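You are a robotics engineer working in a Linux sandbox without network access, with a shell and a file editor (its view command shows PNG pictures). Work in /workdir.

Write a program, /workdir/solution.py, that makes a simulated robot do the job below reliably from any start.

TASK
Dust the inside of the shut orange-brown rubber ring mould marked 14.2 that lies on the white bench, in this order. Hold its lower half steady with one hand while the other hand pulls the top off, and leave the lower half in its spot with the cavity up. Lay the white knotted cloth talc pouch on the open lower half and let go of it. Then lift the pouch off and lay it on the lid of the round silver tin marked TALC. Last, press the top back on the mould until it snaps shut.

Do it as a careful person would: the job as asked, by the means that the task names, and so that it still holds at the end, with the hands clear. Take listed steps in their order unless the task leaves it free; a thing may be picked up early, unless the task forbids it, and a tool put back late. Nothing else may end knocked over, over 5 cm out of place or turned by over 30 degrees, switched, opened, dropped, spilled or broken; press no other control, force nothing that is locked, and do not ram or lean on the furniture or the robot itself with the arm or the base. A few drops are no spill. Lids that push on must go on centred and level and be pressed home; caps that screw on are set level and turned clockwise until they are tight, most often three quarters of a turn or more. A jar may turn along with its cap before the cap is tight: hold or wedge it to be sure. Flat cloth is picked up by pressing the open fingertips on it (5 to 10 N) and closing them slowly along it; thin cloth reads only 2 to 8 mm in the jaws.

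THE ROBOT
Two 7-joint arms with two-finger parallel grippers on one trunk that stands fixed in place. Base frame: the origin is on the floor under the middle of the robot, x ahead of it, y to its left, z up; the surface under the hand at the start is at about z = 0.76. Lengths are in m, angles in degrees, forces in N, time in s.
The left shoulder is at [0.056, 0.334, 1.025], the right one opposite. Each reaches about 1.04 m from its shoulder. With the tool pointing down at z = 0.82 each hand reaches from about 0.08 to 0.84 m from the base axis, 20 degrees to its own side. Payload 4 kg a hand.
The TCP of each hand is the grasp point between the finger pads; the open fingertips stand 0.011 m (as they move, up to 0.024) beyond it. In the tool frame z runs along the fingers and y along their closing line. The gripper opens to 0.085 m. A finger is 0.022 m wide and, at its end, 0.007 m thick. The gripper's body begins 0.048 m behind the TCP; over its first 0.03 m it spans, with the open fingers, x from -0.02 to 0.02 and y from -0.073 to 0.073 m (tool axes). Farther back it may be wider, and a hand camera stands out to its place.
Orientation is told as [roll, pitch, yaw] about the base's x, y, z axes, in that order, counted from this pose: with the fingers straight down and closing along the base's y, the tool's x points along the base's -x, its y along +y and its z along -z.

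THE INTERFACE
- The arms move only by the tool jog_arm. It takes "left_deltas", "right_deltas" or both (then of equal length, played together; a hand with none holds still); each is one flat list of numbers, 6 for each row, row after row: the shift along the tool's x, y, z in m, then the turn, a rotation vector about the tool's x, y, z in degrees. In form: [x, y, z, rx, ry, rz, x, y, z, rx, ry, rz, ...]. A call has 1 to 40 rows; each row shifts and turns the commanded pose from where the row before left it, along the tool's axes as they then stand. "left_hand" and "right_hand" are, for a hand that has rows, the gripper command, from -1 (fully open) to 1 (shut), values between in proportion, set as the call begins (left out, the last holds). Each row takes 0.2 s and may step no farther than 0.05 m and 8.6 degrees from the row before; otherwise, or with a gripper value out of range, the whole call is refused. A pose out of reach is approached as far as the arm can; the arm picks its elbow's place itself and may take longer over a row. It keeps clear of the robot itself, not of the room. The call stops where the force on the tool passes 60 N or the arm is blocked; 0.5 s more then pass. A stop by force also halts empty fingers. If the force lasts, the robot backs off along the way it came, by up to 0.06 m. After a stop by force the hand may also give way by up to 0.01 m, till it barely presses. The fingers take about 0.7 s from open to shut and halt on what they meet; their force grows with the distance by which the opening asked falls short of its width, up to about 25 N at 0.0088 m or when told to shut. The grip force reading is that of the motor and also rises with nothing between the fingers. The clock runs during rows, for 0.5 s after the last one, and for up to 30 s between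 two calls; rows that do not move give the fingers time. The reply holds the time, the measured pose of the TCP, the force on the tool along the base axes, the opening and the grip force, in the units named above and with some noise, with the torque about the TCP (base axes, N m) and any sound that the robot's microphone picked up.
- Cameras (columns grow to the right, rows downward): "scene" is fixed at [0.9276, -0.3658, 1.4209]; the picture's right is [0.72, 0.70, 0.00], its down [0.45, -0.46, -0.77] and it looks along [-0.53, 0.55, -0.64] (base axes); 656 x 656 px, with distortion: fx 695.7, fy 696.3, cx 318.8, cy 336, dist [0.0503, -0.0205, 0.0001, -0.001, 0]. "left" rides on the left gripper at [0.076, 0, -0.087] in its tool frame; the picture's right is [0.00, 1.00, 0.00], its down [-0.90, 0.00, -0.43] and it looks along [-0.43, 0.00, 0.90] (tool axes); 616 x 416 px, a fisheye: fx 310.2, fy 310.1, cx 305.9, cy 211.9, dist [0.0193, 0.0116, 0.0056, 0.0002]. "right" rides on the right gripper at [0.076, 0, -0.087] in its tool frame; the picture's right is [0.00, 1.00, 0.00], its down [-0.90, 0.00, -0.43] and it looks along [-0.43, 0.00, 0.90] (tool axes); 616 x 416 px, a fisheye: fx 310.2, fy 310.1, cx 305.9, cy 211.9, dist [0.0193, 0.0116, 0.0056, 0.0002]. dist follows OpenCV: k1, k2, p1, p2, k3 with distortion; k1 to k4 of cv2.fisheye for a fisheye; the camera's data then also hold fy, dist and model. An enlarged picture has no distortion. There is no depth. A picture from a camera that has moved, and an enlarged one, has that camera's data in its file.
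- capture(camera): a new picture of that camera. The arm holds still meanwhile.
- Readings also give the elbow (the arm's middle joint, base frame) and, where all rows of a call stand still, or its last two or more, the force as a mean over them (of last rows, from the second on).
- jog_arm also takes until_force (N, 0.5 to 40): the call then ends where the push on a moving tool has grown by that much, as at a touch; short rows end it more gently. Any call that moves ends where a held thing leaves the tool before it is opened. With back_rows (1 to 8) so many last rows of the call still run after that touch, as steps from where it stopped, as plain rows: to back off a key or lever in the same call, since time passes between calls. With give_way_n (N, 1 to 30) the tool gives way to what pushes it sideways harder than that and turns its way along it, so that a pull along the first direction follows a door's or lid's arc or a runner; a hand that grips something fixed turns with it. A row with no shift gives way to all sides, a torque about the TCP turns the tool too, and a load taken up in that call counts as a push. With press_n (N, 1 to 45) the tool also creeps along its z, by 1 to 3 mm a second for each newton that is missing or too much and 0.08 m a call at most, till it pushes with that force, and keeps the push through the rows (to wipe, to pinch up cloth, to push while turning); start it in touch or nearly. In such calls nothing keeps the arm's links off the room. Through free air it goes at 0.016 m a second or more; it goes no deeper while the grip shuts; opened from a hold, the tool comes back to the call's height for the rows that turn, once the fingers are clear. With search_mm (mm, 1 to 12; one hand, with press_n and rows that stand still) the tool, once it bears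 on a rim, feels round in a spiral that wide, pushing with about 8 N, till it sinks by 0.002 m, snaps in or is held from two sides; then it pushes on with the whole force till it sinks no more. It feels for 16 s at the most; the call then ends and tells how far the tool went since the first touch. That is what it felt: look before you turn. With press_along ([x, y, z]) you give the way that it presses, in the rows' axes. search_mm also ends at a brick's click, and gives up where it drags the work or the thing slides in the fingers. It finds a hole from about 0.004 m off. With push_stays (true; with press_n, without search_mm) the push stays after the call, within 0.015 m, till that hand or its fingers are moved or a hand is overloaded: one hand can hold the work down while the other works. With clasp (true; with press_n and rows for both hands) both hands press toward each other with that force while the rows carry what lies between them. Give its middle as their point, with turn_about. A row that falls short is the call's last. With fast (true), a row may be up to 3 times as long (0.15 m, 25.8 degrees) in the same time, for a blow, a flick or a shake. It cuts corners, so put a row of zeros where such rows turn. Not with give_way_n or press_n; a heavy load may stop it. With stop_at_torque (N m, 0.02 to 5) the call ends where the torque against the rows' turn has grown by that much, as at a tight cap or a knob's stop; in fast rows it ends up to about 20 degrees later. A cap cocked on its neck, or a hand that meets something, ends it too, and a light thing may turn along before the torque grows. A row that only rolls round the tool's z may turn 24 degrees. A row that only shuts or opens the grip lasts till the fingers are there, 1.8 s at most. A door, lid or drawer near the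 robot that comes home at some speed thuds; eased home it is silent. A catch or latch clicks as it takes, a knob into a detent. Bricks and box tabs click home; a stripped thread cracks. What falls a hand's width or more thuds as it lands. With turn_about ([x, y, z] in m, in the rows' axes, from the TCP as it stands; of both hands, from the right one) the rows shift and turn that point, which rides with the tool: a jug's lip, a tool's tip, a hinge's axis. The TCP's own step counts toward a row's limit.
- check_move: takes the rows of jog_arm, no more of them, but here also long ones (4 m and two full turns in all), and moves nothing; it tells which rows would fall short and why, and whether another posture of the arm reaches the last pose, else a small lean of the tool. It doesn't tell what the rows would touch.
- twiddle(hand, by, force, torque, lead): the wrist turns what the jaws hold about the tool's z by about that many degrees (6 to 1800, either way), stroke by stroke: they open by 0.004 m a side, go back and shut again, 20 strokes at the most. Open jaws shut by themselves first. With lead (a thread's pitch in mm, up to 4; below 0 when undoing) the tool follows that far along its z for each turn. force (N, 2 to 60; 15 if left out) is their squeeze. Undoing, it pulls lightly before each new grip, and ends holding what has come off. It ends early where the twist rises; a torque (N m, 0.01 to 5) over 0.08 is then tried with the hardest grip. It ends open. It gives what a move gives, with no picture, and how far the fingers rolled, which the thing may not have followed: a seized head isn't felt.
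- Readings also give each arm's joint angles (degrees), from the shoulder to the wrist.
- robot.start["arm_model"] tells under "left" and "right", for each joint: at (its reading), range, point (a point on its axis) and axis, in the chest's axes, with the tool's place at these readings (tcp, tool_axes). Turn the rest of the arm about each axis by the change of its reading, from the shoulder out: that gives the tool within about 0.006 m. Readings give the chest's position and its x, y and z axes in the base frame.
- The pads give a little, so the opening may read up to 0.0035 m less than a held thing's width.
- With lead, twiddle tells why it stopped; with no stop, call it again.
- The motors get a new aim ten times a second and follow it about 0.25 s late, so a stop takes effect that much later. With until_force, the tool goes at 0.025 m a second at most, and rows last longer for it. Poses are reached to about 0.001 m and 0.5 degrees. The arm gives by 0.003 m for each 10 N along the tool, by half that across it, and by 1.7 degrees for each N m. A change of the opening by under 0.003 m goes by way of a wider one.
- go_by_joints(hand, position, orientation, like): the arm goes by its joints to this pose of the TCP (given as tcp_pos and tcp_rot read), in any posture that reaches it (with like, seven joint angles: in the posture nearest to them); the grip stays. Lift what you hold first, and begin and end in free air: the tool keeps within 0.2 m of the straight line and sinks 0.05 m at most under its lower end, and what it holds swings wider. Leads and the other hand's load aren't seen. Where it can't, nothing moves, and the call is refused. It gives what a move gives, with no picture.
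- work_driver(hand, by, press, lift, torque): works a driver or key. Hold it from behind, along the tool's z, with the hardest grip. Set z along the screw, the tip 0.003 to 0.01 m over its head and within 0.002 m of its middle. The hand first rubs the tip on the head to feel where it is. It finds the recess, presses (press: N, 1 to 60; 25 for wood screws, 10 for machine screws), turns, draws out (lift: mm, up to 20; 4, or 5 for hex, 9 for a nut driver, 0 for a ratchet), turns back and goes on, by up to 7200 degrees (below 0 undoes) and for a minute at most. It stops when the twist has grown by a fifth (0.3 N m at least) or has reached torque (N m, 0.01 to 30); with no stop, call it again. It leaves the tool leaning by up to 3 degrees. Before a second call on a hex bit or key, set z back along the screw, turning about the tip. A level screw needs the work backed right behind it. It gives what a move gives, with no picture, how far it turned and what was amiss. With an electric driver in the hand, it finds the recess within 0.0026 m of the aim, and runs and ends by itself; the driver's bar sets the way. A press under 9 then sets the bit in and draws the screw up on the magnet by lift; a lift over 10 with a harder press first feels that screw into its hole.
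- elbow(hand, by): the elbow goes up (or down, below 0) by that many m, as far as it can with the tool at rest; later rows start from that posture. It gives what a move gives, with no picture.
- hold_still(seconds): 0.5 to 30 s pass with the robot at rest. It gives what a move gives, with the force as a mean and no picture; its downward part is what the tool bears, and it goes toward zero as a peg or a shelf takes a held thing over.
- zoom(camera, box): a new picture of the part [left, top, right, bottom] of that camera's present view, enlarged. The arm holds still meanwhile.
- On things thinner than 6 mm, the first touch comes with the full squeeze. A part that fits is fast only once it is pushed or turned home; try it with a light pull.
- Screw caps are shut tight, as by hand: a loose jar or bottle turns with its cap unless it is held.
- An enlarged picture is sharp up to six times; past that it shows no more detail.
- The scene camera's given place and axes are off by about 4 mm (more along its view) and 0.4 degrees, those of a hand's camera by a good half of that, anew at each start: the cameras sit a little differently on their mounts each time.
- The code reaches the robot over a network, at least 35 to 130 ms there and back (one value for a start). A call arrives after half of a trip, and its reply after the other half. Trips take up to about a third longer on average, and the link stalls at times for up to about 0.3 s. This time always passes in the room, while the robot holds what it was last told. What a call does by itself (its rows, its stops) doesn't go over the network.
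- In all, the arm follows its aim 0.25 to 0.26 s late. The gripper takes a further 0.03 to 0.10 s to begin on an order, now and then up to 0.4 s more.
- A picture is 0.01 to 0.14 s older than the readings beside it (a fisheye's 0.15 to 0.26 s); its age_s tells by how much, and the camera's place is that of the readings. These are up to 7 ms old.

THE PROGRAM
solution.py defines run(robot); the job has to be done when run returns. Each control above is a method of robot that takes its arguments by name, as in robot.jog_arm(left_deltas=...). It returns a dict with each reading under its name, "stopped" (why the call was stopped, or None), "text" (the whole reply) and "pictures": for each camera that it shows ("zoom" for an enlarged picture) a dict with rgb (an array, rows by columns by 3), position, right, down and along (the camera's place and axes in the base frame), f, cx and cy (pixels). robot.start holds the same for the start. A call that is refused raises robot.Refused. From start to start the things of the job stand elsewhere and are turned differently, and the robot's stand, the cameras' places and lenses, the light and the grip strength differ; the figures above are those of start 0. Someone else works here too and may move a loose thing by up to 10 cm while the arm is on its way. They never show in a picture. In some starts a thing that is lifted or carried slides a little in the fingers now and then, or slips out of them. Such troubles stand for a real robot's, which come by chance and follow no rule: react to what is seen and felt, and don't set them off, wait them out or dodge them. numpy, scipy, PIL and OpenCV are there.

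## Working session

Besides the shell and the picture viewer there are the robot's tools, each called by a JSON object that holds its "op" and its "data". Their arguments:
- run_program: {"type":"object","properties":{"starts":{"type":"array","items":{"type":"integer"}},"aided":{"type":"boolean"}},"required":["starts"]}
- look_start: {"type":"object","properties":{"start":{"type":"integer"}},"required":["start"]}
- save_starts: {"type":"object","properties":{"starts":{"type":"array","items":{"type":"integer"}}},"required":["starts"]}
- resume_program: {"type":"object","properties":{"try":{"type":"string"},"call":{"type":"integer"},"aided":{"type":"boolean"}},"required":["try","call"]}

Start 0 reads:
time: 0.0
left_tcp_pos: [0.4573, 0.2938, 1.0191]
left_tcp_rot: [0.0, 0.0, 0.0]
left_contact_force: [0.0, 0.4, 0.4]
left_torque: [0.01, -0.02, 0.02]
left_gripper_width: 0.0853
left_finger_force: 0.1
left_joint angles: [-41.9, 30.8, -73.3, 93.8, 30.0, 78.2, 144.5]
left_elbow: [0.2086, 0.4786, 1.3873]
right_tcp_pos: [0.4514, -0.0871, 1.0384]
right_tcp_rot: [0.0, 0.0, 0.0]
right_contact_force: [0.5, -0.7, 0.4]
right_torque: [-0.05, 0.01, -0.03]
right_gripper_width: 0.0851
right_finger_force: 0.1
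right_joint angles: [13.3, 24.1, -28.2, 80.4, 11.4, 78.4, 138.3]
right_elbow: [0.2267, -0.2978, 1.4107]
chest position: [0.0001, -0.0, 1.0248]
chest axes: [[1.0, -0.0002, 0.0], [0.0002, 1.0, 0.0], [0.0, 0.0, 1.0]]
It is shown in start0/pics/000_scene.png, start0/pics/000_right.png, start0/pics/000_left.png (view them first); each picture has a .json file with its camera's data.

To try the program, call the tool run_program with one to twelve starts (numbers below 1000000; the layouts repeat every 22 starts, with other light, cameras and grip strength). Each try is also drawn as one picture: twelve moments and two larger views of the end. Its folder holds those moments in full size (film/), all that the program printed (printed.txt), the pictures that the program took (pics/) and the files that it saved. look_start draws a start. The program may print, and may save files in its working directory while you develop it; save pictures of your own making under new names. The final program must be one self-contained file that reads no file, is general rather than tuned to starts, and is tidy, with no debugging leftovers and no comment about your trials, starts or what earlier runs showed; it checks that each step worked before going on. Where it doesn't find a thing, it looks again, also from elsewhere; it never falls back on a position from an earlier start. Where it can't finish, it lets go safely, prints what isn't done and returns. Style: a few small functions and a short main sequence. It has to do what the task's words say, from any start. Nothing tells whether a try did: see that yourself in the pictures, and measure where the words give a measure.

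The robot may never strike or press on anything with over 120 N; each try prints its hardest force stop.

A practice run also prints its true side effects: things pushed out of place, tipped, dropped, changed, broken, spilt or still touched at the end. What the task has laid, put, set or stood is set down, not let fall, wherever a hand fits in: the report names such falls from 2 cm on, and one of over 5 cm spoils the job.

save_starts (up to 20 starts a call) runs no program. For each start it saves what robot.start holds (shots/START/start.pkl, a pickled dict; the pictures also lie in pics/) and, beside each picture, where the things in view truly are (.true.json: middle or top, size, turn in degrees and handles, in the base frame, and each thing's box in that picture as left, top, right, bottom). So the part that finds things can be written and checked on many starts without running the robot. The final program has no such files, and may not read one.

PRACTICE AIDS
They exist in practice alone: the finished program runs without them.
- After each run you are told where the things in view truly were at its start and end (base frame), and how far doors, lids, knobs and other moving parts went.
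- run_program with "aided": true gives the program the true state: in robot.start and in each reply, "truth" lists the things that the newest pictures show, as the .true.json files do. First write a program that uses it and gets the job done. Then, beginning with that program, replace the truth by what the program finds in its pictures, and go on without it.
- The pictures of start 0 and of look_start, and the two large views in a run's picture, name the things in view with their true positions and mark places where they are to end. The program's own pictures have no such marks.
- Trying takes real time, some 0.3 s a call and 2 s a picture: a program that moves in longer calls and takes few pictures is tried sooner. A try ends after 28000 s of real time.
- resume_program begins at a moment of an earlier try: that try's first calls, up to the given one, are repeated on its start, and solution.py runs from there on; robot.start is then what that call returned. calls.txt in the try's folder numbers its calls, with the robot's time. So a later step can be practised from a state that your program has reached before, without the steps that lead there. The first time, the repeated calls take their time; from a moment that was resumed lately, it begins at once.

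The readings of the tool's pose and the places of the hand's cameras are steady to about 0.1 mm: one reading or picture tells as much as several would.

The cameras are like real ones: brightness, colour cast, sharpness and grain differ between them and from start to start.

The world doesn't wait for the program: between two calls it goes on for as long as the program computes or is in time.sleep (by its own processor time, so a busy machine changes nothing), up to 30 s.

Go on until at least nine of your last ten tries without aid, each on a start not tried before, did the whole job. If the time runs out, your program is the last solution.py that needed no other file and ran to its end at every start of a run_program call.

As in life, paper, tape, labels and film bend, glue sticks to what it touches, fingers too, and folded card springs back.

```bash
cd /workdir; ls -laR . | head -50; cat start0/pics/*.json; nproc; free -g; python3 -c "import cv2, scipy, numpy; print(cv2.__version__, scipy.__version__, numpy.__version__)"; pip list 2>/dev/null
```

```text
.:
total 16
drwxr-xr-x  4 agent agent 4096 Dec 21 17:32 .
drwxr-xr-x 22 root  root  4096 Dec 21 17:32 ..
drwxr-xr-x  2 agent agent 4096 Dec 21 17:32 pics
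drwxr-xr-x  3 agent agent 4096 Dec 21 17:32 start0

./pics:
total 8
drwxr-xr-x 2 agent agent 4096 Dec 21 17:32 .
drwxr-xr-x 4 agent agent 4096 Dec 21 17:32 ..

./start0:
total 12
drwxr-xr-x 3 agent agent 4096 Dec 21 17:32 .
drwxr-xr-x 4 agent agent 4096 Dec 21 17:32 ..
drwxr-xr-x 2 agent agent 4096 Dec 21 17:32 pics

./start0/pics:
total 1120
drwxr-xr-x 2 agent agent   4096 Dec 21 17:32 .
drwxr-xr-x 3 agent agent   4096 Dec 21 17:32 ..
-rw-r--r-- 1 agent agent    269 Jan  1  1970 000_left.json
-rw-r--r-- 1 agent agent 321647 Jan  1  1970 000_left.png
-rw-r--r-- 1 agent agent    271 Jan  1  1970 000_right.json
-rw-r--r-- 1 agent agent 300736 Jan  1  1970 000_right.png
-rw-r--r-- 1 agent agent    276 Jan  1  1970 000_scene.json
-rw-r--r-- 1 agent agent 496121 Jan  1  1970 000_scene.png
{"position": [0.3814, 0.294, 1.1076], "right": [-0.0011, 1.0, 0.0003], "down": [0.9022, 0.0009, 0.4313], "along": [0.4313, 0.0007, -0.9022], "f": 310.2, "cx": 305.9, "cy": 211.9, "fy": 310.1, "dist": [0.0193, 0.0116, 0.0056, 0.0002], "model": "fisheye", "age_s": 0.191}{"position": [0.3762, -0.0867, 1.1259], "right": [-0.0008, 1.0, 0.0003], "down": [0.9024, 0.0006, 0.4309], "along": [0.4309, 0.0006, -0.9024], "f": 310.2, "cx": 305.9, "cy": 211.9, "fy": 310.1, "dist": [0.0193, 0.0116, 0.0056, 0.0002], "model": "fisheye", "age_s": 0.245}{"position": [0.9276, -0.3658, 1.4209], "right": [0.7183, 0.6957, 0.0], "down": [0.4469, -0.4614, -0.7664], "along": [-0.5332, 0.5505, -0.6424], "f": 695.7, "cx": 318.8, "cy": 336.0, "fy": 696.3, "dist": [0.0503, -0.0205, 0.0001, -0.001, 0], "model": "radial", "age_s": 0.066}2
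               total        used        free      shared  buff/cache   available
Mem:               3           0           3           0           0           3
Swap:              0           0           0
4.12.0 1.16.1 2.3.5
```

View /workdir/start0/pics/000_scene.png

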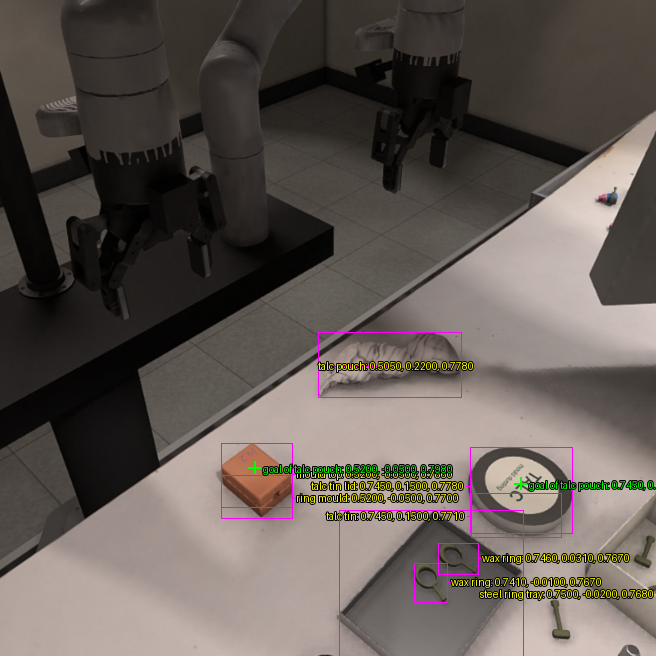

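View /workdir/start0/pics/000_right.png

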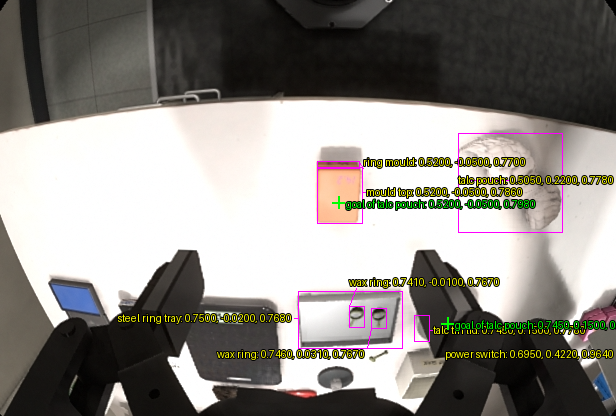

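View /workdir/start0/pics/000_left.png

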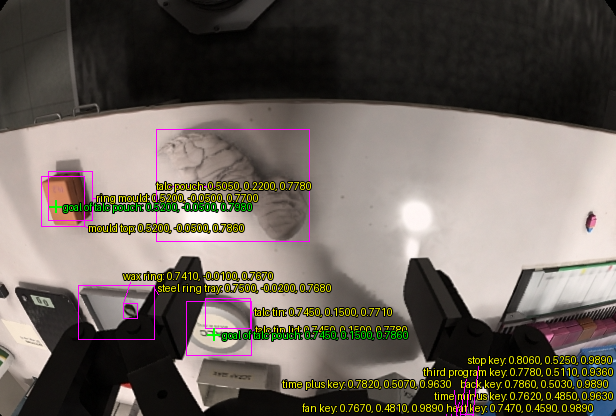

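{"op": "save_starts", "data": {"starts": [0,1,2,3,4,5,6,7,8,9,10,11,12,13,14,15,16,17,18,19]}}

```text
shots/0: start.pkl, pics/000_scene.true.json, pics/000_right.true.json, pics/000_left.true.json
shots/1: start.pkl, pics/000_scene.true.json, pics/000_right.true.json, pics/000_left.true.json
shots/2: start.pkl, pics/000_scene.true.json, pics/000_right.true.json, pics/000_left.true.json
shots/3: start.pkl, pics/000_scene.true.json, pics/000_right.true.json, pics/000_left.true.json
shots/4: start.pkl, pics/000_scene.true.json, pics/000_right.true.json, pics/000_left.true.json
shots/5: start.pkl, pics/000_scene.true.json, pics/000_right.true.json, pics/000_left.true.json
shots/6: start.pkl, pics/000_scene.true.json, pics/000_right.true.json, pics/000_left.true.json
shots/7: start.pkl, pics/000_scene.true.json, pics/000_right.true.json, pics/000_left.true.json
shots/8: start.pkl, pics/000_scene.true.json, pics/000_right.true.json, pics/000_left.true.json
shots/9: start.pkl, pics/000_scene.true.json, pics/000_right.true.json, pics/000_left.true.json
shots/10: start.pkl, pics/000_scene.true.json, pics/000_right.true.json, pics/000_left.true.json
shots/11: start.pkl, pics/000_scene.true.json, pics/000_right.true.json, pics/000_left.true.json
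shots/12: start.pkl, pics/000_scene.true.json, pics/000_right.true.json, pics/000_left.true.json
shots/13: start.pkl, pics/000_scene.true.json, pics/000_right.true.json, pics/000_left.true.json
shots/14: start.pkl, pics/000_scene.true.json, pics/000_right.true.json, pics/000_left.true.json
shots/15: start.pkl, pics/000_scene.true.json, pics/000_right.true.json, pics/000_left.true.json
shots/16: start.pkl, pics/000_scene.true.json, pics/000_right.true.json, pics/000_left.true.json
shots/17: start.pkl, pics/000_scene.true.json, pics/000_right.true.json, pics/000_left.true.json
shots/18: start.pkl, pics/000_scene.true.json, pics/000_right.true.json, pics/000_left.true.json
shots/19: start.pkl, pics/000_scene.true.json, pics/000_right.true.json, pics/000_left.true.json
```

```bash
cd /workdir; ls -R shots/0; cat shots/0/pics/000_scene.true.json; echo; python3 -c "
import pickle
s=pickle.load(open('shots/0/start.pkl','rb'))
for k,v in s.items():
    if k=='pictures':
        for c,p in v.items(): print(c,{a:(b if a!='rgb' else b.shape) for a,b in p.items()})
    else: print(k,repr(v))
"
```

```text
shots/0:
pics
start.pkl

shots/0/pics:
000_left.json
000_left.png
000_left.true.json
000_right.json
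000_right.png
000_right.true.json
000_scene.json
000_scene.png
000_scene.true.json
{"time_s": 0.0, "things": [{"name": "ring mould", "centre": [0.52, -0.05, 0.77], "size": [0.05, 0.068, 0.02], "yaw": -90.0, "tilt": 0, "foot_top_z": [0.76, 0.78], "box": [221, 475, 292, 518]}, {"name": "talc pouch", "centre": [0.505, 0.22, 0.778], "corners": [[0.576, 0.275, 0.768], [0.529, 0.294, 0.775], [0.445, 0.15, 0.768], [0.457, 0.129, 0.76]], "top_z": 0.804, "box": [318, 332, 461, 397]}, {"name": "talc tin lid", "centre": [0.745, 0.15, 0.778], "size": [0.112, 0.112, 0.011], "yaw": -90.0, "tilt": 0, "foot_top_z": [0.772, 0.783], "box": [470, 447, 572, 533]}, {"name": "mould top", "centre": [0.52, -0.05, 0.786], "size": [0.05, 0.068, 0.018], "yaw": -90.0, "tilt": 0, "foot_top_z": [0.778, 0.795], "box": [221, 443, 292, 507]}, {"name": "power switch", "centre": [0.695, 0.422, 0.964], "handles": [[0.691, 0.426, 0.965]], "moves": "turns", "axis": [0.73, -0.65, -0.21], "pivot": [0.701, 0.416, 0.962], "now": 90.0, "shut_open": [0.0, 90.0]}, {"name": "heat key", "centre": [0.747, 0.459, 0.989], "handles": [[0.745, 0.461, 0.99]], "moves": "slides", "axis": [0.73, -0.65, -0.21], "now": -0.0, "shut_open": [0.0, 0.002]}, {"name": "fan key", "centre": [0.767, 0.481, 0.989], "handles": [[0.764, 0.483, 0.99]], "moves": "slides", "axis": [0.73, -0.65, -0.21], "now": -0.0, "shut_open": [0.0, 0.002]}, {"name": "time minus key", "centre": [0.762, 0.485, 0.963], "handles": [[0.76, 0.487, 0.963]], "moves": "slides", "axis": [0.73, -0.65, -0.21], "now": -0.0, "shut_open": [0.0, 0.002]}, {"name": "back key", "centre": [0.786, 0.503, 0.989], "handles": [[0.784, 0.505, 0.99]], "moves": "slides", "axis": [0.73, -0.65, -0.21], "now": -0.0, "shut_open": [0.0, 0.002]}, {"name": "time plus key", "centre": [0.782,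 0.507, 0.963], "handles": [[0.78, 0.509, 0.963]], "moves": "slides", "axis": [0.73, -0.65, -0.21], "now": -0.0, "shut_open": [0.0, 0.002]}, {"name": "third program key", "centre": [0.778, 0.511, 0.936], "handles": [[0.776, 0.513, 0.936]], "moves": "slides", "axis": [0.73, -0.65, -0.21], "now": -0.0, "shut_open": [0.0, 0.002]}, {"name": "wax ring", "centre": [0.741, -0.01, 0.767], "size": [0.023, 0.041, 0.011], "yaw": -104.0, "tilt": 4, "foot_top_z": [0.76, 0.774], "box": [414, 563, 447, 602]}, {"name": "talc tin", "centre": [0.745, 0.15, 0.771], "size": [0.106, 0.106, 0.022], "yaw": -90.0, "tilt": 0, "foot_top_z": [0.76, 0.782], "box": [471, 493, 561, 537]}, {"name": "wax ring", "centre": [0.746, 0.031, 0.767], "size": [0.023, 0.041, 0.011], "yaw": -82.0, "tilt": 4, "foot_top_z": [0.76, 0.774], "box": [438, 543, 478, 574]}, {"name": "steel ring tray", "centre": [0.75, -0.02, 0.768], "size": [0.16, 0.11, 0.016], "yaw": -88.0, "tilt": 0, "foot_top_z": [0.76, 0.776], "box": [339, 510, 523, 676]}, {"name": "stop key", "centre": [0.806, 0.525, 0.989], "handles": [[0.804, 0.527, 0.99]], "moves": "slides", "axis": [0.73, -0.65, -0.21], "now": -0.0, "shut_open": [0.0, 0.002]}]}
stopped None
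text 'time: 0.0\nleft_tcp_pos: [0.4573, 0.2938, 1.0191]\nleft_tcp_rot: [0.0, 0.0, 0.0]\nleft_contact_force: [0.0, 0.4, 0.4]\nleft_torque: [0.01, -0.02, 0.02]\nleft_gripper_width: 0.0853\nleft_finger_force: 0.1\nleft_joint angles: [-41.9, 30.8, -73.3, 93.8, 30.0, 78.2, 144.5]\nleft_elbow: [0.2086, 0.4786, 1.3873]\nright_tcp_pos: [0.4514, -0.0871, 1.0384]\nright_tcp_rot: [0.0, 0.0, 0.0]\nright_contact_force: [0.5, -0.7, 0.4]\nright_torque: [-0.05, 0.01, -0.03]\nright_gripper_width: 0.0851\nright_finger_force: 0.1\nright_joint angles: [13.3, 24.1, -28.2, 80.4, 11.4, 78.4, 138.3]\nright_elbow: [0.2267, -0.2978, 1.4107]\nchest position: [0.0001, -0.0, 1.0248]\nchest axes: [[1.0, -0.0002, 0.0], [0.0002, 1.0, 0.0], [0.0, 0.0, 1.0]]'
time 0.0
left_tcp_pos [0.4573, 0.2938, 1.0191]
left_tcp_rot [0.0, 0.0, 0.0]
left_contact_force [0.0, 0.4, 0.4]
left_torque [0.01, -0.02, 0.02]
left_gripper_width 0.0853
left_finger_force 0.1
left_joint angles [-41.9, 30.8, -73.3, 93.8, 30.0, 78.2, 144.5]
left_elbow [0.2086, 0.4786, 1.3873]
right_tcp_pos [0.4514, -0.0871, 1.0384]
right_tcp_rot [0.0, 0.0, 0.0]
right_contact_force [0.5, -0.7, 0.4]
right_torque [-0.05, 0.01, -0.03]
right_gripper_width 0.0851
right_finger_force 0.1
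right_joint angles [13.3, 24.1, -28.2, 80.4, 11.4, 78.4, 138.3]
right_elbow [0.2267, -0.2978, 1.4107]
chest position [0.0001, -0.0, 1.0248]
chest axes [[1.0, -0.0002, 0.0], [0.0002, 1.0, 0.0], [0.0, 0.0, 1.0]]
scene {'position': array([ 0.9276, -0.3658,  1.4209]), 'right': array([0.7183, 0.6957, 0.    ]), 'down': array([ 0.4469, -0.4614, -0.7664]), 'along': array([-0.5332,  0.5505, -0.6424]), 'f': 695.7, 'cx': 318.8, 'cy': 336.0, 'fy': 696.3, 'dist': array([ 0.0503, -0.0205,  0.0001, -0.001 ,  0.    ]), 'model': 'radial', 'age_s': 0.066, 'rgb': (656, 656, 3)}
right {'position': array([ 0.3762, -0.0867,  1.1259]), 'right': array([-8.e-04,  1.e+00,  3.e-04]), 'down': array([9.024e-01, 6.000e-04, 4.309e-01]), 'along': array([ 4.309e-01,  6.000e-04, -9.024e-01]), 'f': 310.2, 'cx': 305.9, 'cy': 211.9, 'fy': 310.1, 'dist': array([0.0193, 0.0116, 0.0056, 0.0002]), 'model': 'fisheye', 'age_s': 0.245, 'rgb': (416, 616, 3)}
left {'position': array([0.3814, 0.294 , 1.1076]), 'right': array([-1.1e-03,  1.0e+00,  3.0e-04]), 'down': array([9.022e-01, 9.000e-04, 4.313e-01]), 'along': array([ 4.313e-01,  7.000e-04, -9.022e-01]), 'f': 310.2, 'cx': 305.9, 'cy': 211.9, 'fy': 310.1, 'dist': array([0.0193, 0.0116, 0.0056, 0.0002]), 'model': 'fisheye', 'age_s': 0.191, 'rgb': (416, 616, 3)}
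arm_model {'left': {'at': [-41.94, 30.77, -73.3, 93.79, 30.03, 78.24, 144.48], 'range': [[-175.0, 175.0], [-126.0, 126.0], [-175.0, 175.0], [2.0, 145.0], [-175.0, 175.0], [-117.0, 117.0], [-175.0, 175.0]], 'point': [[0.06, 0.33, -0.1284], [0.0564, 0.334, 0.0], [0.1322, 0.4107, 0.1808], [0.2096, 0.4777, 0.3647], [0.373, 0.3543, 0.3254], [0.4573, 0.2939, 0.3038], [0.4572, 0.2937, 0.1363]], 'axis': [[0.0, 0.0, -1.0], [-0.6683, 0.7439, 0.0], [0.3805, 0.3419, 0.8593], [0.4202, 0.7638, -0.49], [0.7968, -0.5689, -0.2035], [0.5811, 0.8139, 0.0], [0.0002, -0.0001, -1.0]], 'slides': [False, False, False, False, False, False, False], 'tcp': [0.4573, 0.2937, -0.0057], 'tool_axes': [[-1.0, 0.0001, -0.0002], [0.0001, 1.0, -0.0001], [0.0002, -0.0001, -1.0]]}, 'right': {'at': [13.28, 24.08, -28.25, 80.37, 11.37, 78.36, 138.26], 'range': [[-175.0, 175.0], [-126.0, 126.0], [-175.0, 175.0], [2.0, 145.0], [-175.0, 175.0], [-117.0, 117.0], [-175.0, 175.0]], 'point': [[0.06, -0.33, -0.1284], [0.0612, -0.3352, 0.0], [0.1463, -0.3217, 0.1921], [0.2258, -0.2972, 0.3854], [0.3742, -0.1564, 0.3446], [0.4515, -0.0872, 0.3232], [0.4514, -0.0871, 0.1557]], 'axis': [[0.0, 0.0, 1.0], [-0.2297, 0.9733, 0.0], [-0.3971, -0.0937, -0.913], [-0.6229, 0.7581, 0.1931], [-0.7309, -0.652, 0.2017], [-0.6656, 0.7463, 0.0], [0.0, 0.0, 1.0]], 'slides': [False, False, False, False, False, False, False], 'tcp': [0.4514, -0.0871, 0.0137], 'tool_axes': [[-1.0, 0.0002, 0.0], [0.0002, 1.0, 0.0], [0.0, 0.0, -1.0]]}}
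```

{"op": "save_starts", "data": {"starts": [20,21,22,23,24,25,26,27,28,29,30,31,32,33,34,35,36,37,38,39]}}

```text
shots/20: start.pkl, pics/000_scene.true.json, pics/000_right.true.json, pics/000_left.true.json
shots/21: start.pkl, pics/000_scene.true.json, pics/000_right.true.json, pics/000_left.true.json
shots/22: start.pkl, pics/000_scene.true.json, pics/000_right.true.json, pics/000_left.true.json
shots/23: start.pkl, pics/000_scene.true.json, pics/000_right.true.json, pics/000_left.true.json
shots/24: start.pkl, pics/000_scene.true.json, pics/000_right.true.json, pics/000_left.true.json
shots/25: start.pkl, pics/000_scene.true.json, pics/000_right.true.json, pics/000_left.true.json
shots/26: start.pkl, pics/000_scene.true.json, pics/000_right.true.json, pics/000_left.true.json
shots/27: start.pkl, pics/000_scene.true.json, pics/000_right.true.json, pics/000_left.true.json
shots/28: start.pkl, pics/000_scene.true.json, pics/000_right.true.json, pics/000_left.true.json
shots/29: start.pkl, pics/000_scene.true.json, pics/000_right.true.json, pics/000_left.true.json
shots/30: start.pkl, pics/000_scene.true.json, pics/000_right.true.json, pics/000_left.true.json
shots/31: start.pkl, pics/000_scene.true.json, pics/000_right.true.json, pics/000_left.true.json
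shots/32: start.pkl, pics/000_scene.true.json, pics/000_right.true.json, pics/000_left.true.json
shots/33: start.pkl, pics/000_scene.true.json, pics/000_right.true.json, pics/000_left.true.json
shots/34: start.pkl, pics/000_scene.true.json, pics/000_right.true.json, pics/000_left.true.json
shots/35: start.pkl, pics/000_scene.true.json, pics/000_right.true.json, pics/000_left.true.json
shots/36: start.pkl, pics/000_scene.true.json, pics/000_right.true.json, pics/000_left.true.json
shots/37: start.pkl, pics/000_scene.true.json, pics/000_right.true.json, pics/000_left.true.json
shots/38: start.pkl, pics/000_scene.true.json, pics/000_right.true.json, pics/000_left.true.json
shots/39: start.pkl, pics/000_scene.true.json, pics/000_right.true.json, pics/000_left.true.json
```

```bash
cd /workdir; mkdir -p dev view; cat > dev/tab.py <<'E'
import json,pickle,numpy as np
for i in range(40):
    T={}
    for c in ['scene','left','right']:
        for t in json.load(open(f'shots/{i}/pics/000_{c}.true.json'))['things']:
            T.setdefault(t['name'],t)
    s=pickle.load(open(f'shots/{i}/start.pkl','rb'))
    m=T.get('ring mould');p=T.get('talc pouch');l=T.get('talc tin lid')
    c=np.array(p['corners'])
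    d=(c[0]+c[1]-c[2]-c[3])/2
    print(i,'M',m['centre'],m['yaw'],m['size'],'P',p['centre'],round(np.degrees(np.arctan2(d[1],d[0]))),p['top_z'],'T',l['centre'],'cam',s['pictures']['scene']['position'].round(2),'L',s['left_tcp_pos'],'R',s['right_tcp_pos'], s['chest position'])
E
python3 dev/tab.py
python3 - <<'E'
from PIL import Image
for k in range(2):
    W=Image.new('RGB',(4*492,3*492))
    for j in range(12):
        W.paste(Image.open(f'/workdir/shots/{k*12+j}/pics/000_scene.png').resize((492,492)),((j%4)*492,(j//4)*492))
    W.save(f'/workdir/view/sc{k}.png')
E
```

```text
0 M [0.52, -0.05, 0.77] -90.0 [0.05, 0.068, 0.02] P [0.505, 0.22, 0.778] 55 0.804 T [0.745, 0.15, 0.778] cam [ 0.93 -0.37  1.42] L [0.4573, 0.2938, 1.0191] R [0.4514, -0.0871, 1.0384] [0.0001, -0.0, 1.0248]
1 M [0.57, -0.15, 0.77] -90.0 [0.05, 0.068, 0.02] P [0.683, 0.23, 0.778] 66 0.804 T [0.795, 0.05, 0.778] cam [1.18 0.08 1.47] L [0.4808, 0.253, 1.0573] R [0.4183, -0.1911, 1.0837] [-0.0, -0.0001, 1.0248]
2 M [0.52, -0.05, 0.77] -90.0 [0.05, 0.068, 0.02] P [0.566, 0.254, 0.778] 76 0.804 T [0.745, 0.15, 0.778] cam [ 1.01 -0.05  1.55] L [0.4847, 0.2456, 1.0122] R [0.4319, -0.1577, 1.0722] [0.0001, 0.0, 1.0248]
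3 M [0.52, -0.05, 0.77] -90.0 [0.05, 0.068, 0.02] P [0.511, 0.217, 0.778] 66 0.804 T [0.745, 0.15, 0.778] cam [ 1.02 -0.28  1.42] L [0.4896, 0.2357, 1.0051] R [0.4393, -0.1352, 1.0681] [-0.0, 0.0, 1.0246]
4 M [0.47, -0.1, 0.77] -90.0 [0.05, 0.068, 0.02] P [0.449, 0.021, 0.778] 73 0.804 T [0.695, 0.1, 0.778] cam [ 0.94 -0.14  1.54] L [0.4138, 0.2006, 1.0827] R [0.467, -0.2783, 1.0418] [0.0, 0.0001, 1.0248]
5 M [0.52, -0.15, 0.77] -90.0 [0.05, 0.068, 0.02] P [0.47, 0.033, 0.778] 82 0.804 T [0.745, 0.05, 0.778] cam [0.92 0.24 1.54] L [0.5058, 0.1982, 1.0349] R [0.4845, -0.2467, 1.0294] [0.0001, 0.0001, 1.0247]
6 M [0.52, -0.1, 0.77] -90.0 [0.05, 0.068, 0.02] P [0.562, 0.122, 0.778] 36 0.804 T [0.745, 0.1, 0.778] cam [0.92 0.27 1.54] L [0.4827, 0.2495, 1.0789] R [0.4984, -0.2169, 1.0252] [0.0, -0.0, 1.0247]
7 M [0.57, -0.1, 0.77] -90.0 [0.05, 0.068, 0.02] P [0.579, 0.258, 0.778] 54 0.804 T [0.795, 0.1, 0.778] cam [ 1.16 -0.24  1.39] L [0.4269, 0.1702, 1.0614] R [0.5098, -0.188, 0.9835] [-0.0, 0.0001, 1.0248]
8 M [0.52, -0.1, 0.77] -90.0 [0.05, 0.068, 0.02] P [0.555, 0.306, 0.778] 78 0.804 T [0.745, 0.1, 0.778] cam [ 1.17 -0.08  1.41] L [0.4819, 0.251, 1.0285] R [0.5151, -0.1731, 1.0095] [0.0001, 0.0, 1.0249]
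9 M [0.57, -0.1, 0.77] -90.0 [0.05, 0.068, 0.02] P [0.667, 0.291, 0.778] 73 0.804 T [0.795, 0.1, 0.778] cam [1.18 0.13 1.45] L [0.4995, 0.2145, 1.0123] R [0.4979, -0.2184, 1.023] [0.0, -0.0001, 1.0249]
10 M [0.52, -0.1, 0.77] -90.0 [0.05, 0.068, 0.02] P [0.492, 0.08, 0.778] 3 0.804 T [0.745, 0.1, 0.778] cam [0.92 0.2  1.56] L [0.4983, 0.2168, 1.0368] R [0.5003, -0.2125, 1.0413] [0.0001, -0.0001, 1.0247]
11 M [0.57, -0.1, 0.77] -90.0 [0.05, 0.068, 0.02] P [0.633, 0.088, 0.778] 55 0.804 T [0.795, 0.1, 0.778] cam [ 1.03 -0.39  1.4 ] L [0.4816, 0.2516, 1.016] R [0.4931, -0.2289, 1.0152] [-0.0, -0.0002, 1.0248]
12 M [0.52, -0.15, 0.77] -90.0 [0.05, 0.068, 0.02] P [0.47, 0.16, 0.778] 79 0.804 T [0.745, 0.05, 0.778] cam [ 0.73 -0.45  1.53] L [0.4292, 0.1654, 1.0801] R [0.4938, -0.2275, 0.9876] [-0.0, 0.0002, 1.0248]
13 M [0.52, -0.1, 0.77] -90.0 [0.05, 0.068, 0.02] P [0.504, 0.161, 0.778] 12 0.804 T [0.745, 0.1, 0.778] cam [1.02 0.03 1.52] L [0.4715, 0.2698, 1.0386] R [0.5043, -0.2026, 1.0568] [-0.0001, -0.0, 1.0248]
14 M [0.57, -0.15, 0.77] -90.0 [0.05, 0.068, 0.02] P [0.623, 0.269, 0.778] 49 0.804 T [0.795, 0.05, 0.778] cam [0.32 0.68 1.37] L [0.4989, 0.2154, 1.021] R [0.4917, -0.2316, 0.9887] [-0.0001, 0.0001, 1.0246]
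15 M [0.47, -0.05, 0.77] -90.0 [0.05, 0.068, 0.02] P [0.534, 0.034, 0.778] 85 0.804 T [0.695, 0.15, 0.778] cam [1.09 0.42 1.78] L [0.4867, 0.2415, 1.0557] R [0.5084, -0.1921, 0.9895] [-0.0, 0.0001, 1.0248]
16 M [0.57, -0.1, 0.77] -90.0 [0.05, 0.068, 0.02] P [0.622, 0.218, 0.778] 52 0.804 T [0.795, 0.1, 0.778] cam [1.06 0.35 1.52] L [0.4961, 0.2223, 1.0543] R [0.4408, -0.1308, 1.0491] [-0.0001, 0.0001, 1.0247]
17 M [0.52, -0.05, 0.77] -90.0 [0.05, 0.068, 0.02] P [0.6, 0.118, 0.778] 11 0.804 T [0.745, 0.15, 0.778] cam [ 0.77 -0.52  1.39] L [0.4227, 0.181, 1.0712] R [0.443, -0.1227, 1.0461] [0.0001, 0.0001, 1.0248]
18 M [0.57, -0.1, 0.77] -90.0 [0.05, 0.068, 0.02] P [0.571, 0.2, 0.778] 89 0.804 T [0.795, 0.1, 0.778] cam [ 0.93 -0.79  1.6 ] L [0.5022, 0.2082, 1.0432] R [0.4394, -0.1357, 1.0806] [0.0, -0.0001, 1.025]
19 M [0.52, -0.15, 0.77] -90.0 [0.05, 0.068, 0.02] P [0.461, -0.005, 0.778] 79 0.804 T [0.745, 0.05, 0.778] cam [ 0.88 -0.38  1.55] L [0.4406, 0.1316, 1.089] R [0.4756, -0.2634, 1.0598] [0.0, 0.0, 1.0246]
20 M [0.52, -0.1, 0.77] -90.0 [0.05, 0.068, 0.02] P [0.519, 0.147, 0.778] 88 0.804 T [0.745, 0.1, 0.778] cam [0.95 0.46 1.45] L [0.4924, 0.2309, 1.0583] R [0.4383, -0.1388, 1.0478] [0.0, 0.0, 1.0246]
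21 M [0.52, -0.05, 0.77] -90.0 [0.05, 0.068, 0.02] P [0.489, 0.157, 0.778] 14 0.804 T [0.745, 0.15, 0.778] cam [1.03 0.28 1.47] L [0.4903, 0.2343, 1.0479] R [0.4449, -0.1158, 1.0435] [0.0001, -0.0002, 1.0246]
22 M [0.52, -0.05, 0.77] -90.0 [0.05, 0.068, 0.02] P [0.505, 0.22, 0.778] 55 0.804 T [0.745, 0.15, 0.778] cam [1.   0.17 1.54] L [0.4177, 0.1927, 1.0788] R [0.505, -0.2009, 1.0143] [0.0001, 0.0001, 1.025]
23 M [0.57, -0.15, 0.77] -90.0 [0.05, 0.068, 0.02] P [0.683, 0.23, 0.778] 66 0.804 T [0.795, 0.05, 0.778] cam [ 0.7  -0.44  1.56] L [0.52, 0.1577, 1.0285] R [0.4258, -0.1733, 1.0598] [0.0002, 0.0, 1.0246]
24 M [0.52, -0.05, 0.77] -90.0 [0.05, 0.068, 0.02] P [0.566, 0.254, 0.778] 76 0.804 T [0.745, 0.15, 0.778] cam [ 1.04 -0.2   1.46] L [0.4791, 0.2561, 1.0488] R [0.5094, -0.1895, 1.0419] [-0.0001, 0.0, 1.025]
25 M [0.52, -0.05, 0.77] -90.0 [0.05, 0.068, 0.02] P [0.511, 0.217, 0.778] 66 0.804 T [0.745, 0.15, 0.778] cam [ 0.93 -0.5   1.81] L [0.5452, 0.3096, 0.9941] R [0.5287, -0.1245, 1.0137] [-0.0001, -0.0, 1.0248]
26 M [0.47, -0.1, 0.77] -90.0 [0.05, 0.068, 0.02] P [0.449, 0.021, 0.778] 73 0.804 T [0.695, 0.1, 0.778] cam [ 0.84 -0.33  1.54] L [0.5043, 0.202, 0.9853] R [0.4923, -0.2301, 0.9984] [-0.0, 0.0, 1.0247]
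27 M [0.52, -0.15, 0.77] -90.0 [0.05, 0.068, 0.02] P [0.47, 0.033, 0.778] 82 0.804 T [0.745, 0.05, 0.778] cam [ 0.99 -0.34  1.46] L [0.5108, 0.1853, 0.9946] R [0.4851, -0.2452, 1.0278] [-0.0, -0.0001, 1.0248]
28 M [0.52, -0.1, 0.77] -90.0 [0.05, 0.068, 0.02] P [0.563, 0.122, 0.778] 36 0.804 T [0.745, 0.1, 0.778] cam [ 0.75 -0.6   1.34] L [0.4848, 0.2457, 1.0749] R [0.4955, -0.2227, 1.0019] [0.0002, -0.0, 1.0248]
29 M [0.57, -0.1, 0.77] -90.0 [0.05, 0.068, 0.02] P [0.579, 0.258, 0.778] 54 0.804 T [0.795, 0.1, 0.778] cam [ 1.19 -0.02  1.45] L [0.4198, 0.1877, 1.0663] R [0.4216, -0.1841, 1.0699] [-0.0001, -0.0002, 1.0248]
30 M [0.52, -0.1, 0.77] -90.0 [0.05, 0.068, 0.02] P [0.555, 0.306, 0.778] 78 0.804 T [0.745, 0.1, 0.778] cam [ 0.75 -0.54  1.4 ] L [0.4787, 0.2573, 1.0818] R [0.5032, -0.2053, 0.9818] [0.0001, -0.0, 1.025]
31 M [0.57, -0.1, 0.77] -90.0 [0.05, 0.068, 0.02] P [0.667, 0.291, 0.778] 73 0.804 T [0.795, 0.1, 0.778] cam [ 1.06 -0.05  1.58] L [0.4712, 0.2709, 1.034] R [0.5284, -0.126, 0.9982] [-0.0001, -0.0001, 1.0247]
32 M [0.52, -0.1, 0.77] -90.0 [0.05, 0.068, 0.02] P [0.492, 0.08, 0.778] 3 0.804 T [0.745, 0.1, 0.778] cam [1.07 0.15 1.46] L [0.4927, 0.2295, 1.041] R [0.516, -0.1707, 1.0324] [0.0002, 0.0001, 1.0249]
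33 M [0.57, -0.1, 0.77] -90.0 [0.05, 0.068, 0.02] P [0.633, 0.088, 0.778] 55 0.804 T [0.795, 0.1, 0.778] cam [1.   0.24 1.52] L [0.4998, 0.2137, 1.0537] R [0.5055, -0.1995, 1.0331] [-0.0001, 0.0, 1.0247]
34 M [0.52, -0.15, 0.77] -90.0 [0.05, 0.068, 0.02] P [0.47, 0.16, 0.778] 79 0.804 T [0.745, 0.05, 0.778] cam [1.   0.16 1.54] L [0.4346, 0.1499, 1.0601] R [0.4924, -0.2304, 1.0147] [0.0002, 0.0001, 1.0248]
35 M [0.52, -0.1, 0.77] -90.0 [0.05, 0.068, 0.02] P [0.504, 0.161, 0.778] 12 0.804 T [0.745, 0.1, 0.778] cam [ 0.82 -0.61  1.83] L [0.4964, 0.2212, 1.0611] R [0.4909, -0.2331, 1.0319] [-0.0, -0.0, 1.0249]
36 M [0.57, -0.15, 0.77] -90.0 [0.05, 0.068, 0.02] P [0.623, 0.269, 0.778] 49 0.804 T [0.795, 0.05, 0.778] cam [ 0.74 -0.46  1.53] L [0.4918, 0.2318, 0.985] R [0.5084, -0.1922, 1.0187] [0.0, 0.0, 1.0248]
37 M [0.47, -0.05, 0.77] -90.0 [0.05, 0.068, 0.02] P [0.534, 0.034, 0.778] 85 0.804 T [0.695, 0.15, 0.778] cam [ 0.85 -0.52  1.38] L [0.4948, 0.2249, 1.0495] R [0.4876, -0.2406, 1.0239] [-0.0001, -0.0, 1.025]
38 M [0.57, -0.1, 0.77] -90.0 [0.05, 0.068, 0.02] P [0.622, 0.218, 0.778] 52 0.804 T [0.795, 0.1, 0.778] cam [ 0.66 -0.41  1.56] L [0.4193, 0.1886, 1.078] R [0.4328, -0.1556, 1.0601] [0.0001, 0.0001, 1.0247]
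39 M [0.52, -0.05, 0.77] -90.0 [0.05, 0.068, 0.02] P [0.6, 0.118, 0.778] 11 0.804 T [0.745, 0.15, 0.778] cam [1.06 0.44 1.36] L [0.5055, 0.309, 1.0365] R [0.4283, -0.1677, 1.0894] [-0.0001, -0.0001, 1.0248]
```

View /workdir/view/sc0.png

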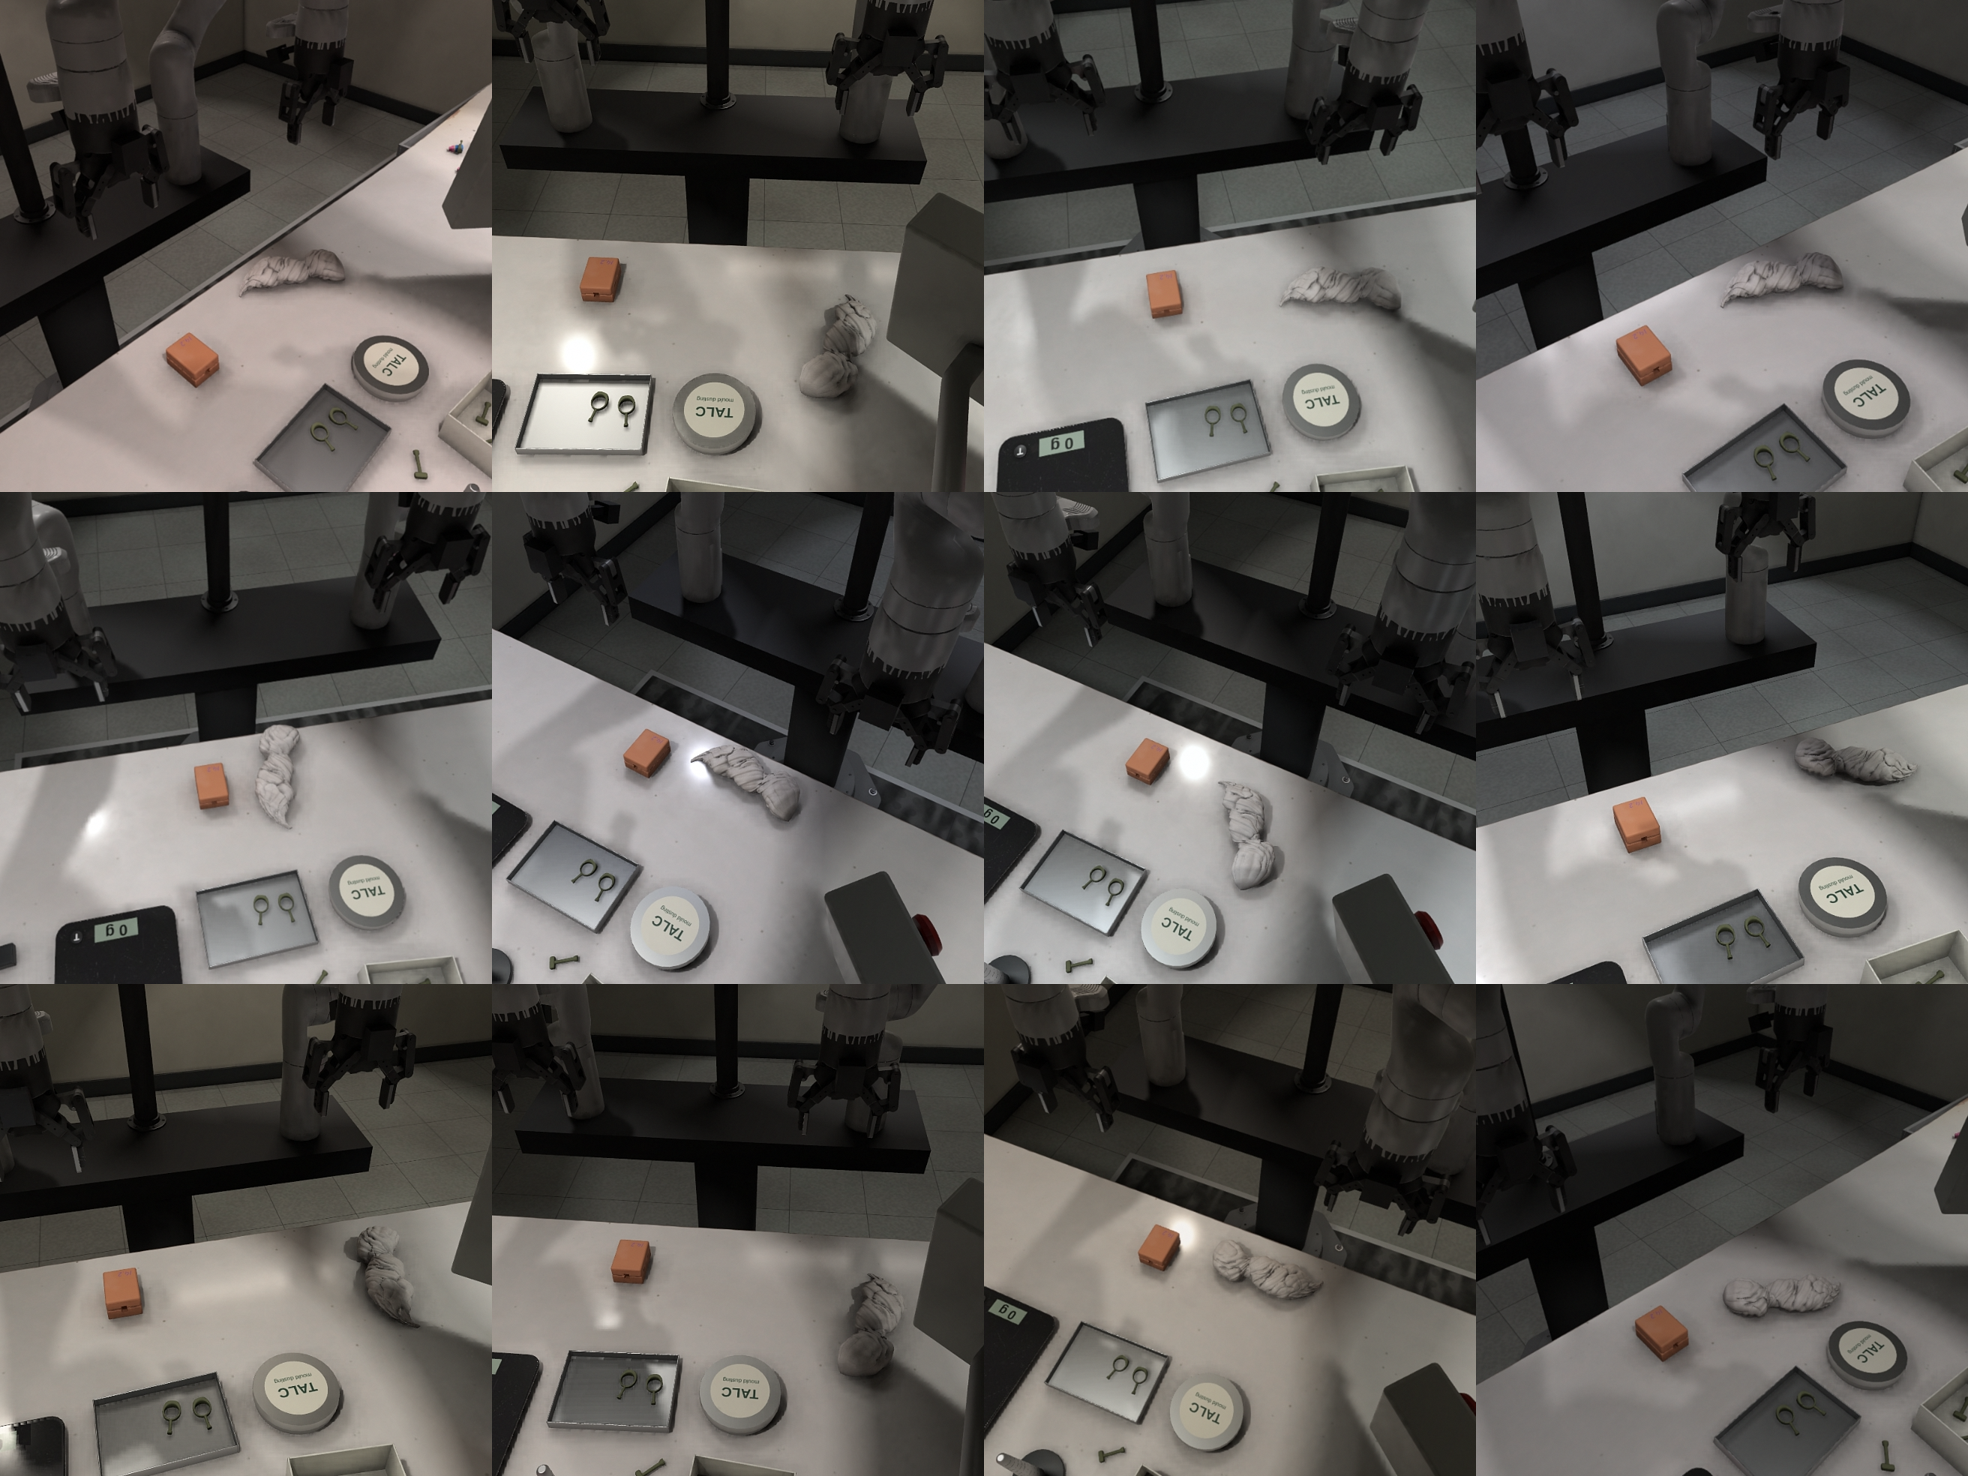

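```bash
cd /workdir; python3 - <<'E'
from PIL import Image
W=Image.new('RGB',(3*616,4*416))
for j,i in enumerate([1,4,9,15,19,14]):
    for k,c in enumerate(['right','left']):
        n=2*j+k
        W.paste(Image.open(f'/workdir/shots/{i}/pics/000_{c}.png'),((j%3)*616,((j//3)*2+k)*416))
W.save(f'/workdir/view/h0.png')
E
python3 - <<'E'
import json
T={}
for i in [0,2,3,17,21,22,24,25,39]:
    for c in ['scene','left','right']:
        for t in json.load(open(f'/workdir/shots/{i}/pics/000_{c}.true.json'))['things']:
            T.setdefault((t['name'],tuple(t['centre']) if t['name']!='talc pouch' else 0),t)
for k,t in T.items(): print(t['name'],t['centre'],t.get('size'),t.get('yaw'))
E
```

```text
ring mould [0.52, -0.05, 0.77] [0.05, 0.068, 0.02] -90.0
talc pouch [0.505, 0.22, 0.778] None None
talc tin lid [0.745, 0.15, 0.778] [0.112, 0.112, 0.011] -90.0
mould top [0.52, -0.05, 0.786] [0.05, 0.068, 0.018] -90.0
power switch [0.695, 0.422, 0.964] None None
heat key [0.747, 0.459, 0.989] None None
fan key [0.767, 0.481, 0.989] None None
time minus key [0.762, 0.485, 0.963] None None
back key [0.786, 0.503, 0.989] None None
time plus key [0.782, 0.507, 0.963] None None
third program key [0.778, 0.511, 0.936] None None
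wax ring [0.741, -0.01, 0.767] [0.023, 0.041, 0.011] -104.0
talc tin [0.745, 0.15, 0.771] [0.106, 0.106, 0.022] -90.0
wax ring [0.746, 0.031, 0.767] [0.023, 0.041, 0.011] -82.0
steel ring tray [0.75, -0.02, 0.768] [0.16, 0.11, 0.016] -88.0
stop key [0.806, 0.525, 0.989] None None
emergency stop [0.705, 0.413, 1.057] None None
heat key [0.747, 0.46, 0.989] None None
zero key [0.743, 0.463, 0.963] None None
fan key [0.767, 0.482, 0.989] None None
bench scale tare button [0.734, -0.275, 0.779] None None
rubber stamp [0.74, -0.39, 0.796] [0.058, 0.03, 0.072] -84.0
bench scale [0.82, -0.22, 0.769] [0.17, 0.22, 0.018] -90.0
temp minus key [0.802, 0.529, 0.963] None None
second program key [0.798, 0.533, 0.936] None None
start key [0.826, 0.547, 0.989] None None
temp plus key [0.821, 0.551, 0.963] None None
first program key [0.817, 0.555, 0.936] None None
```

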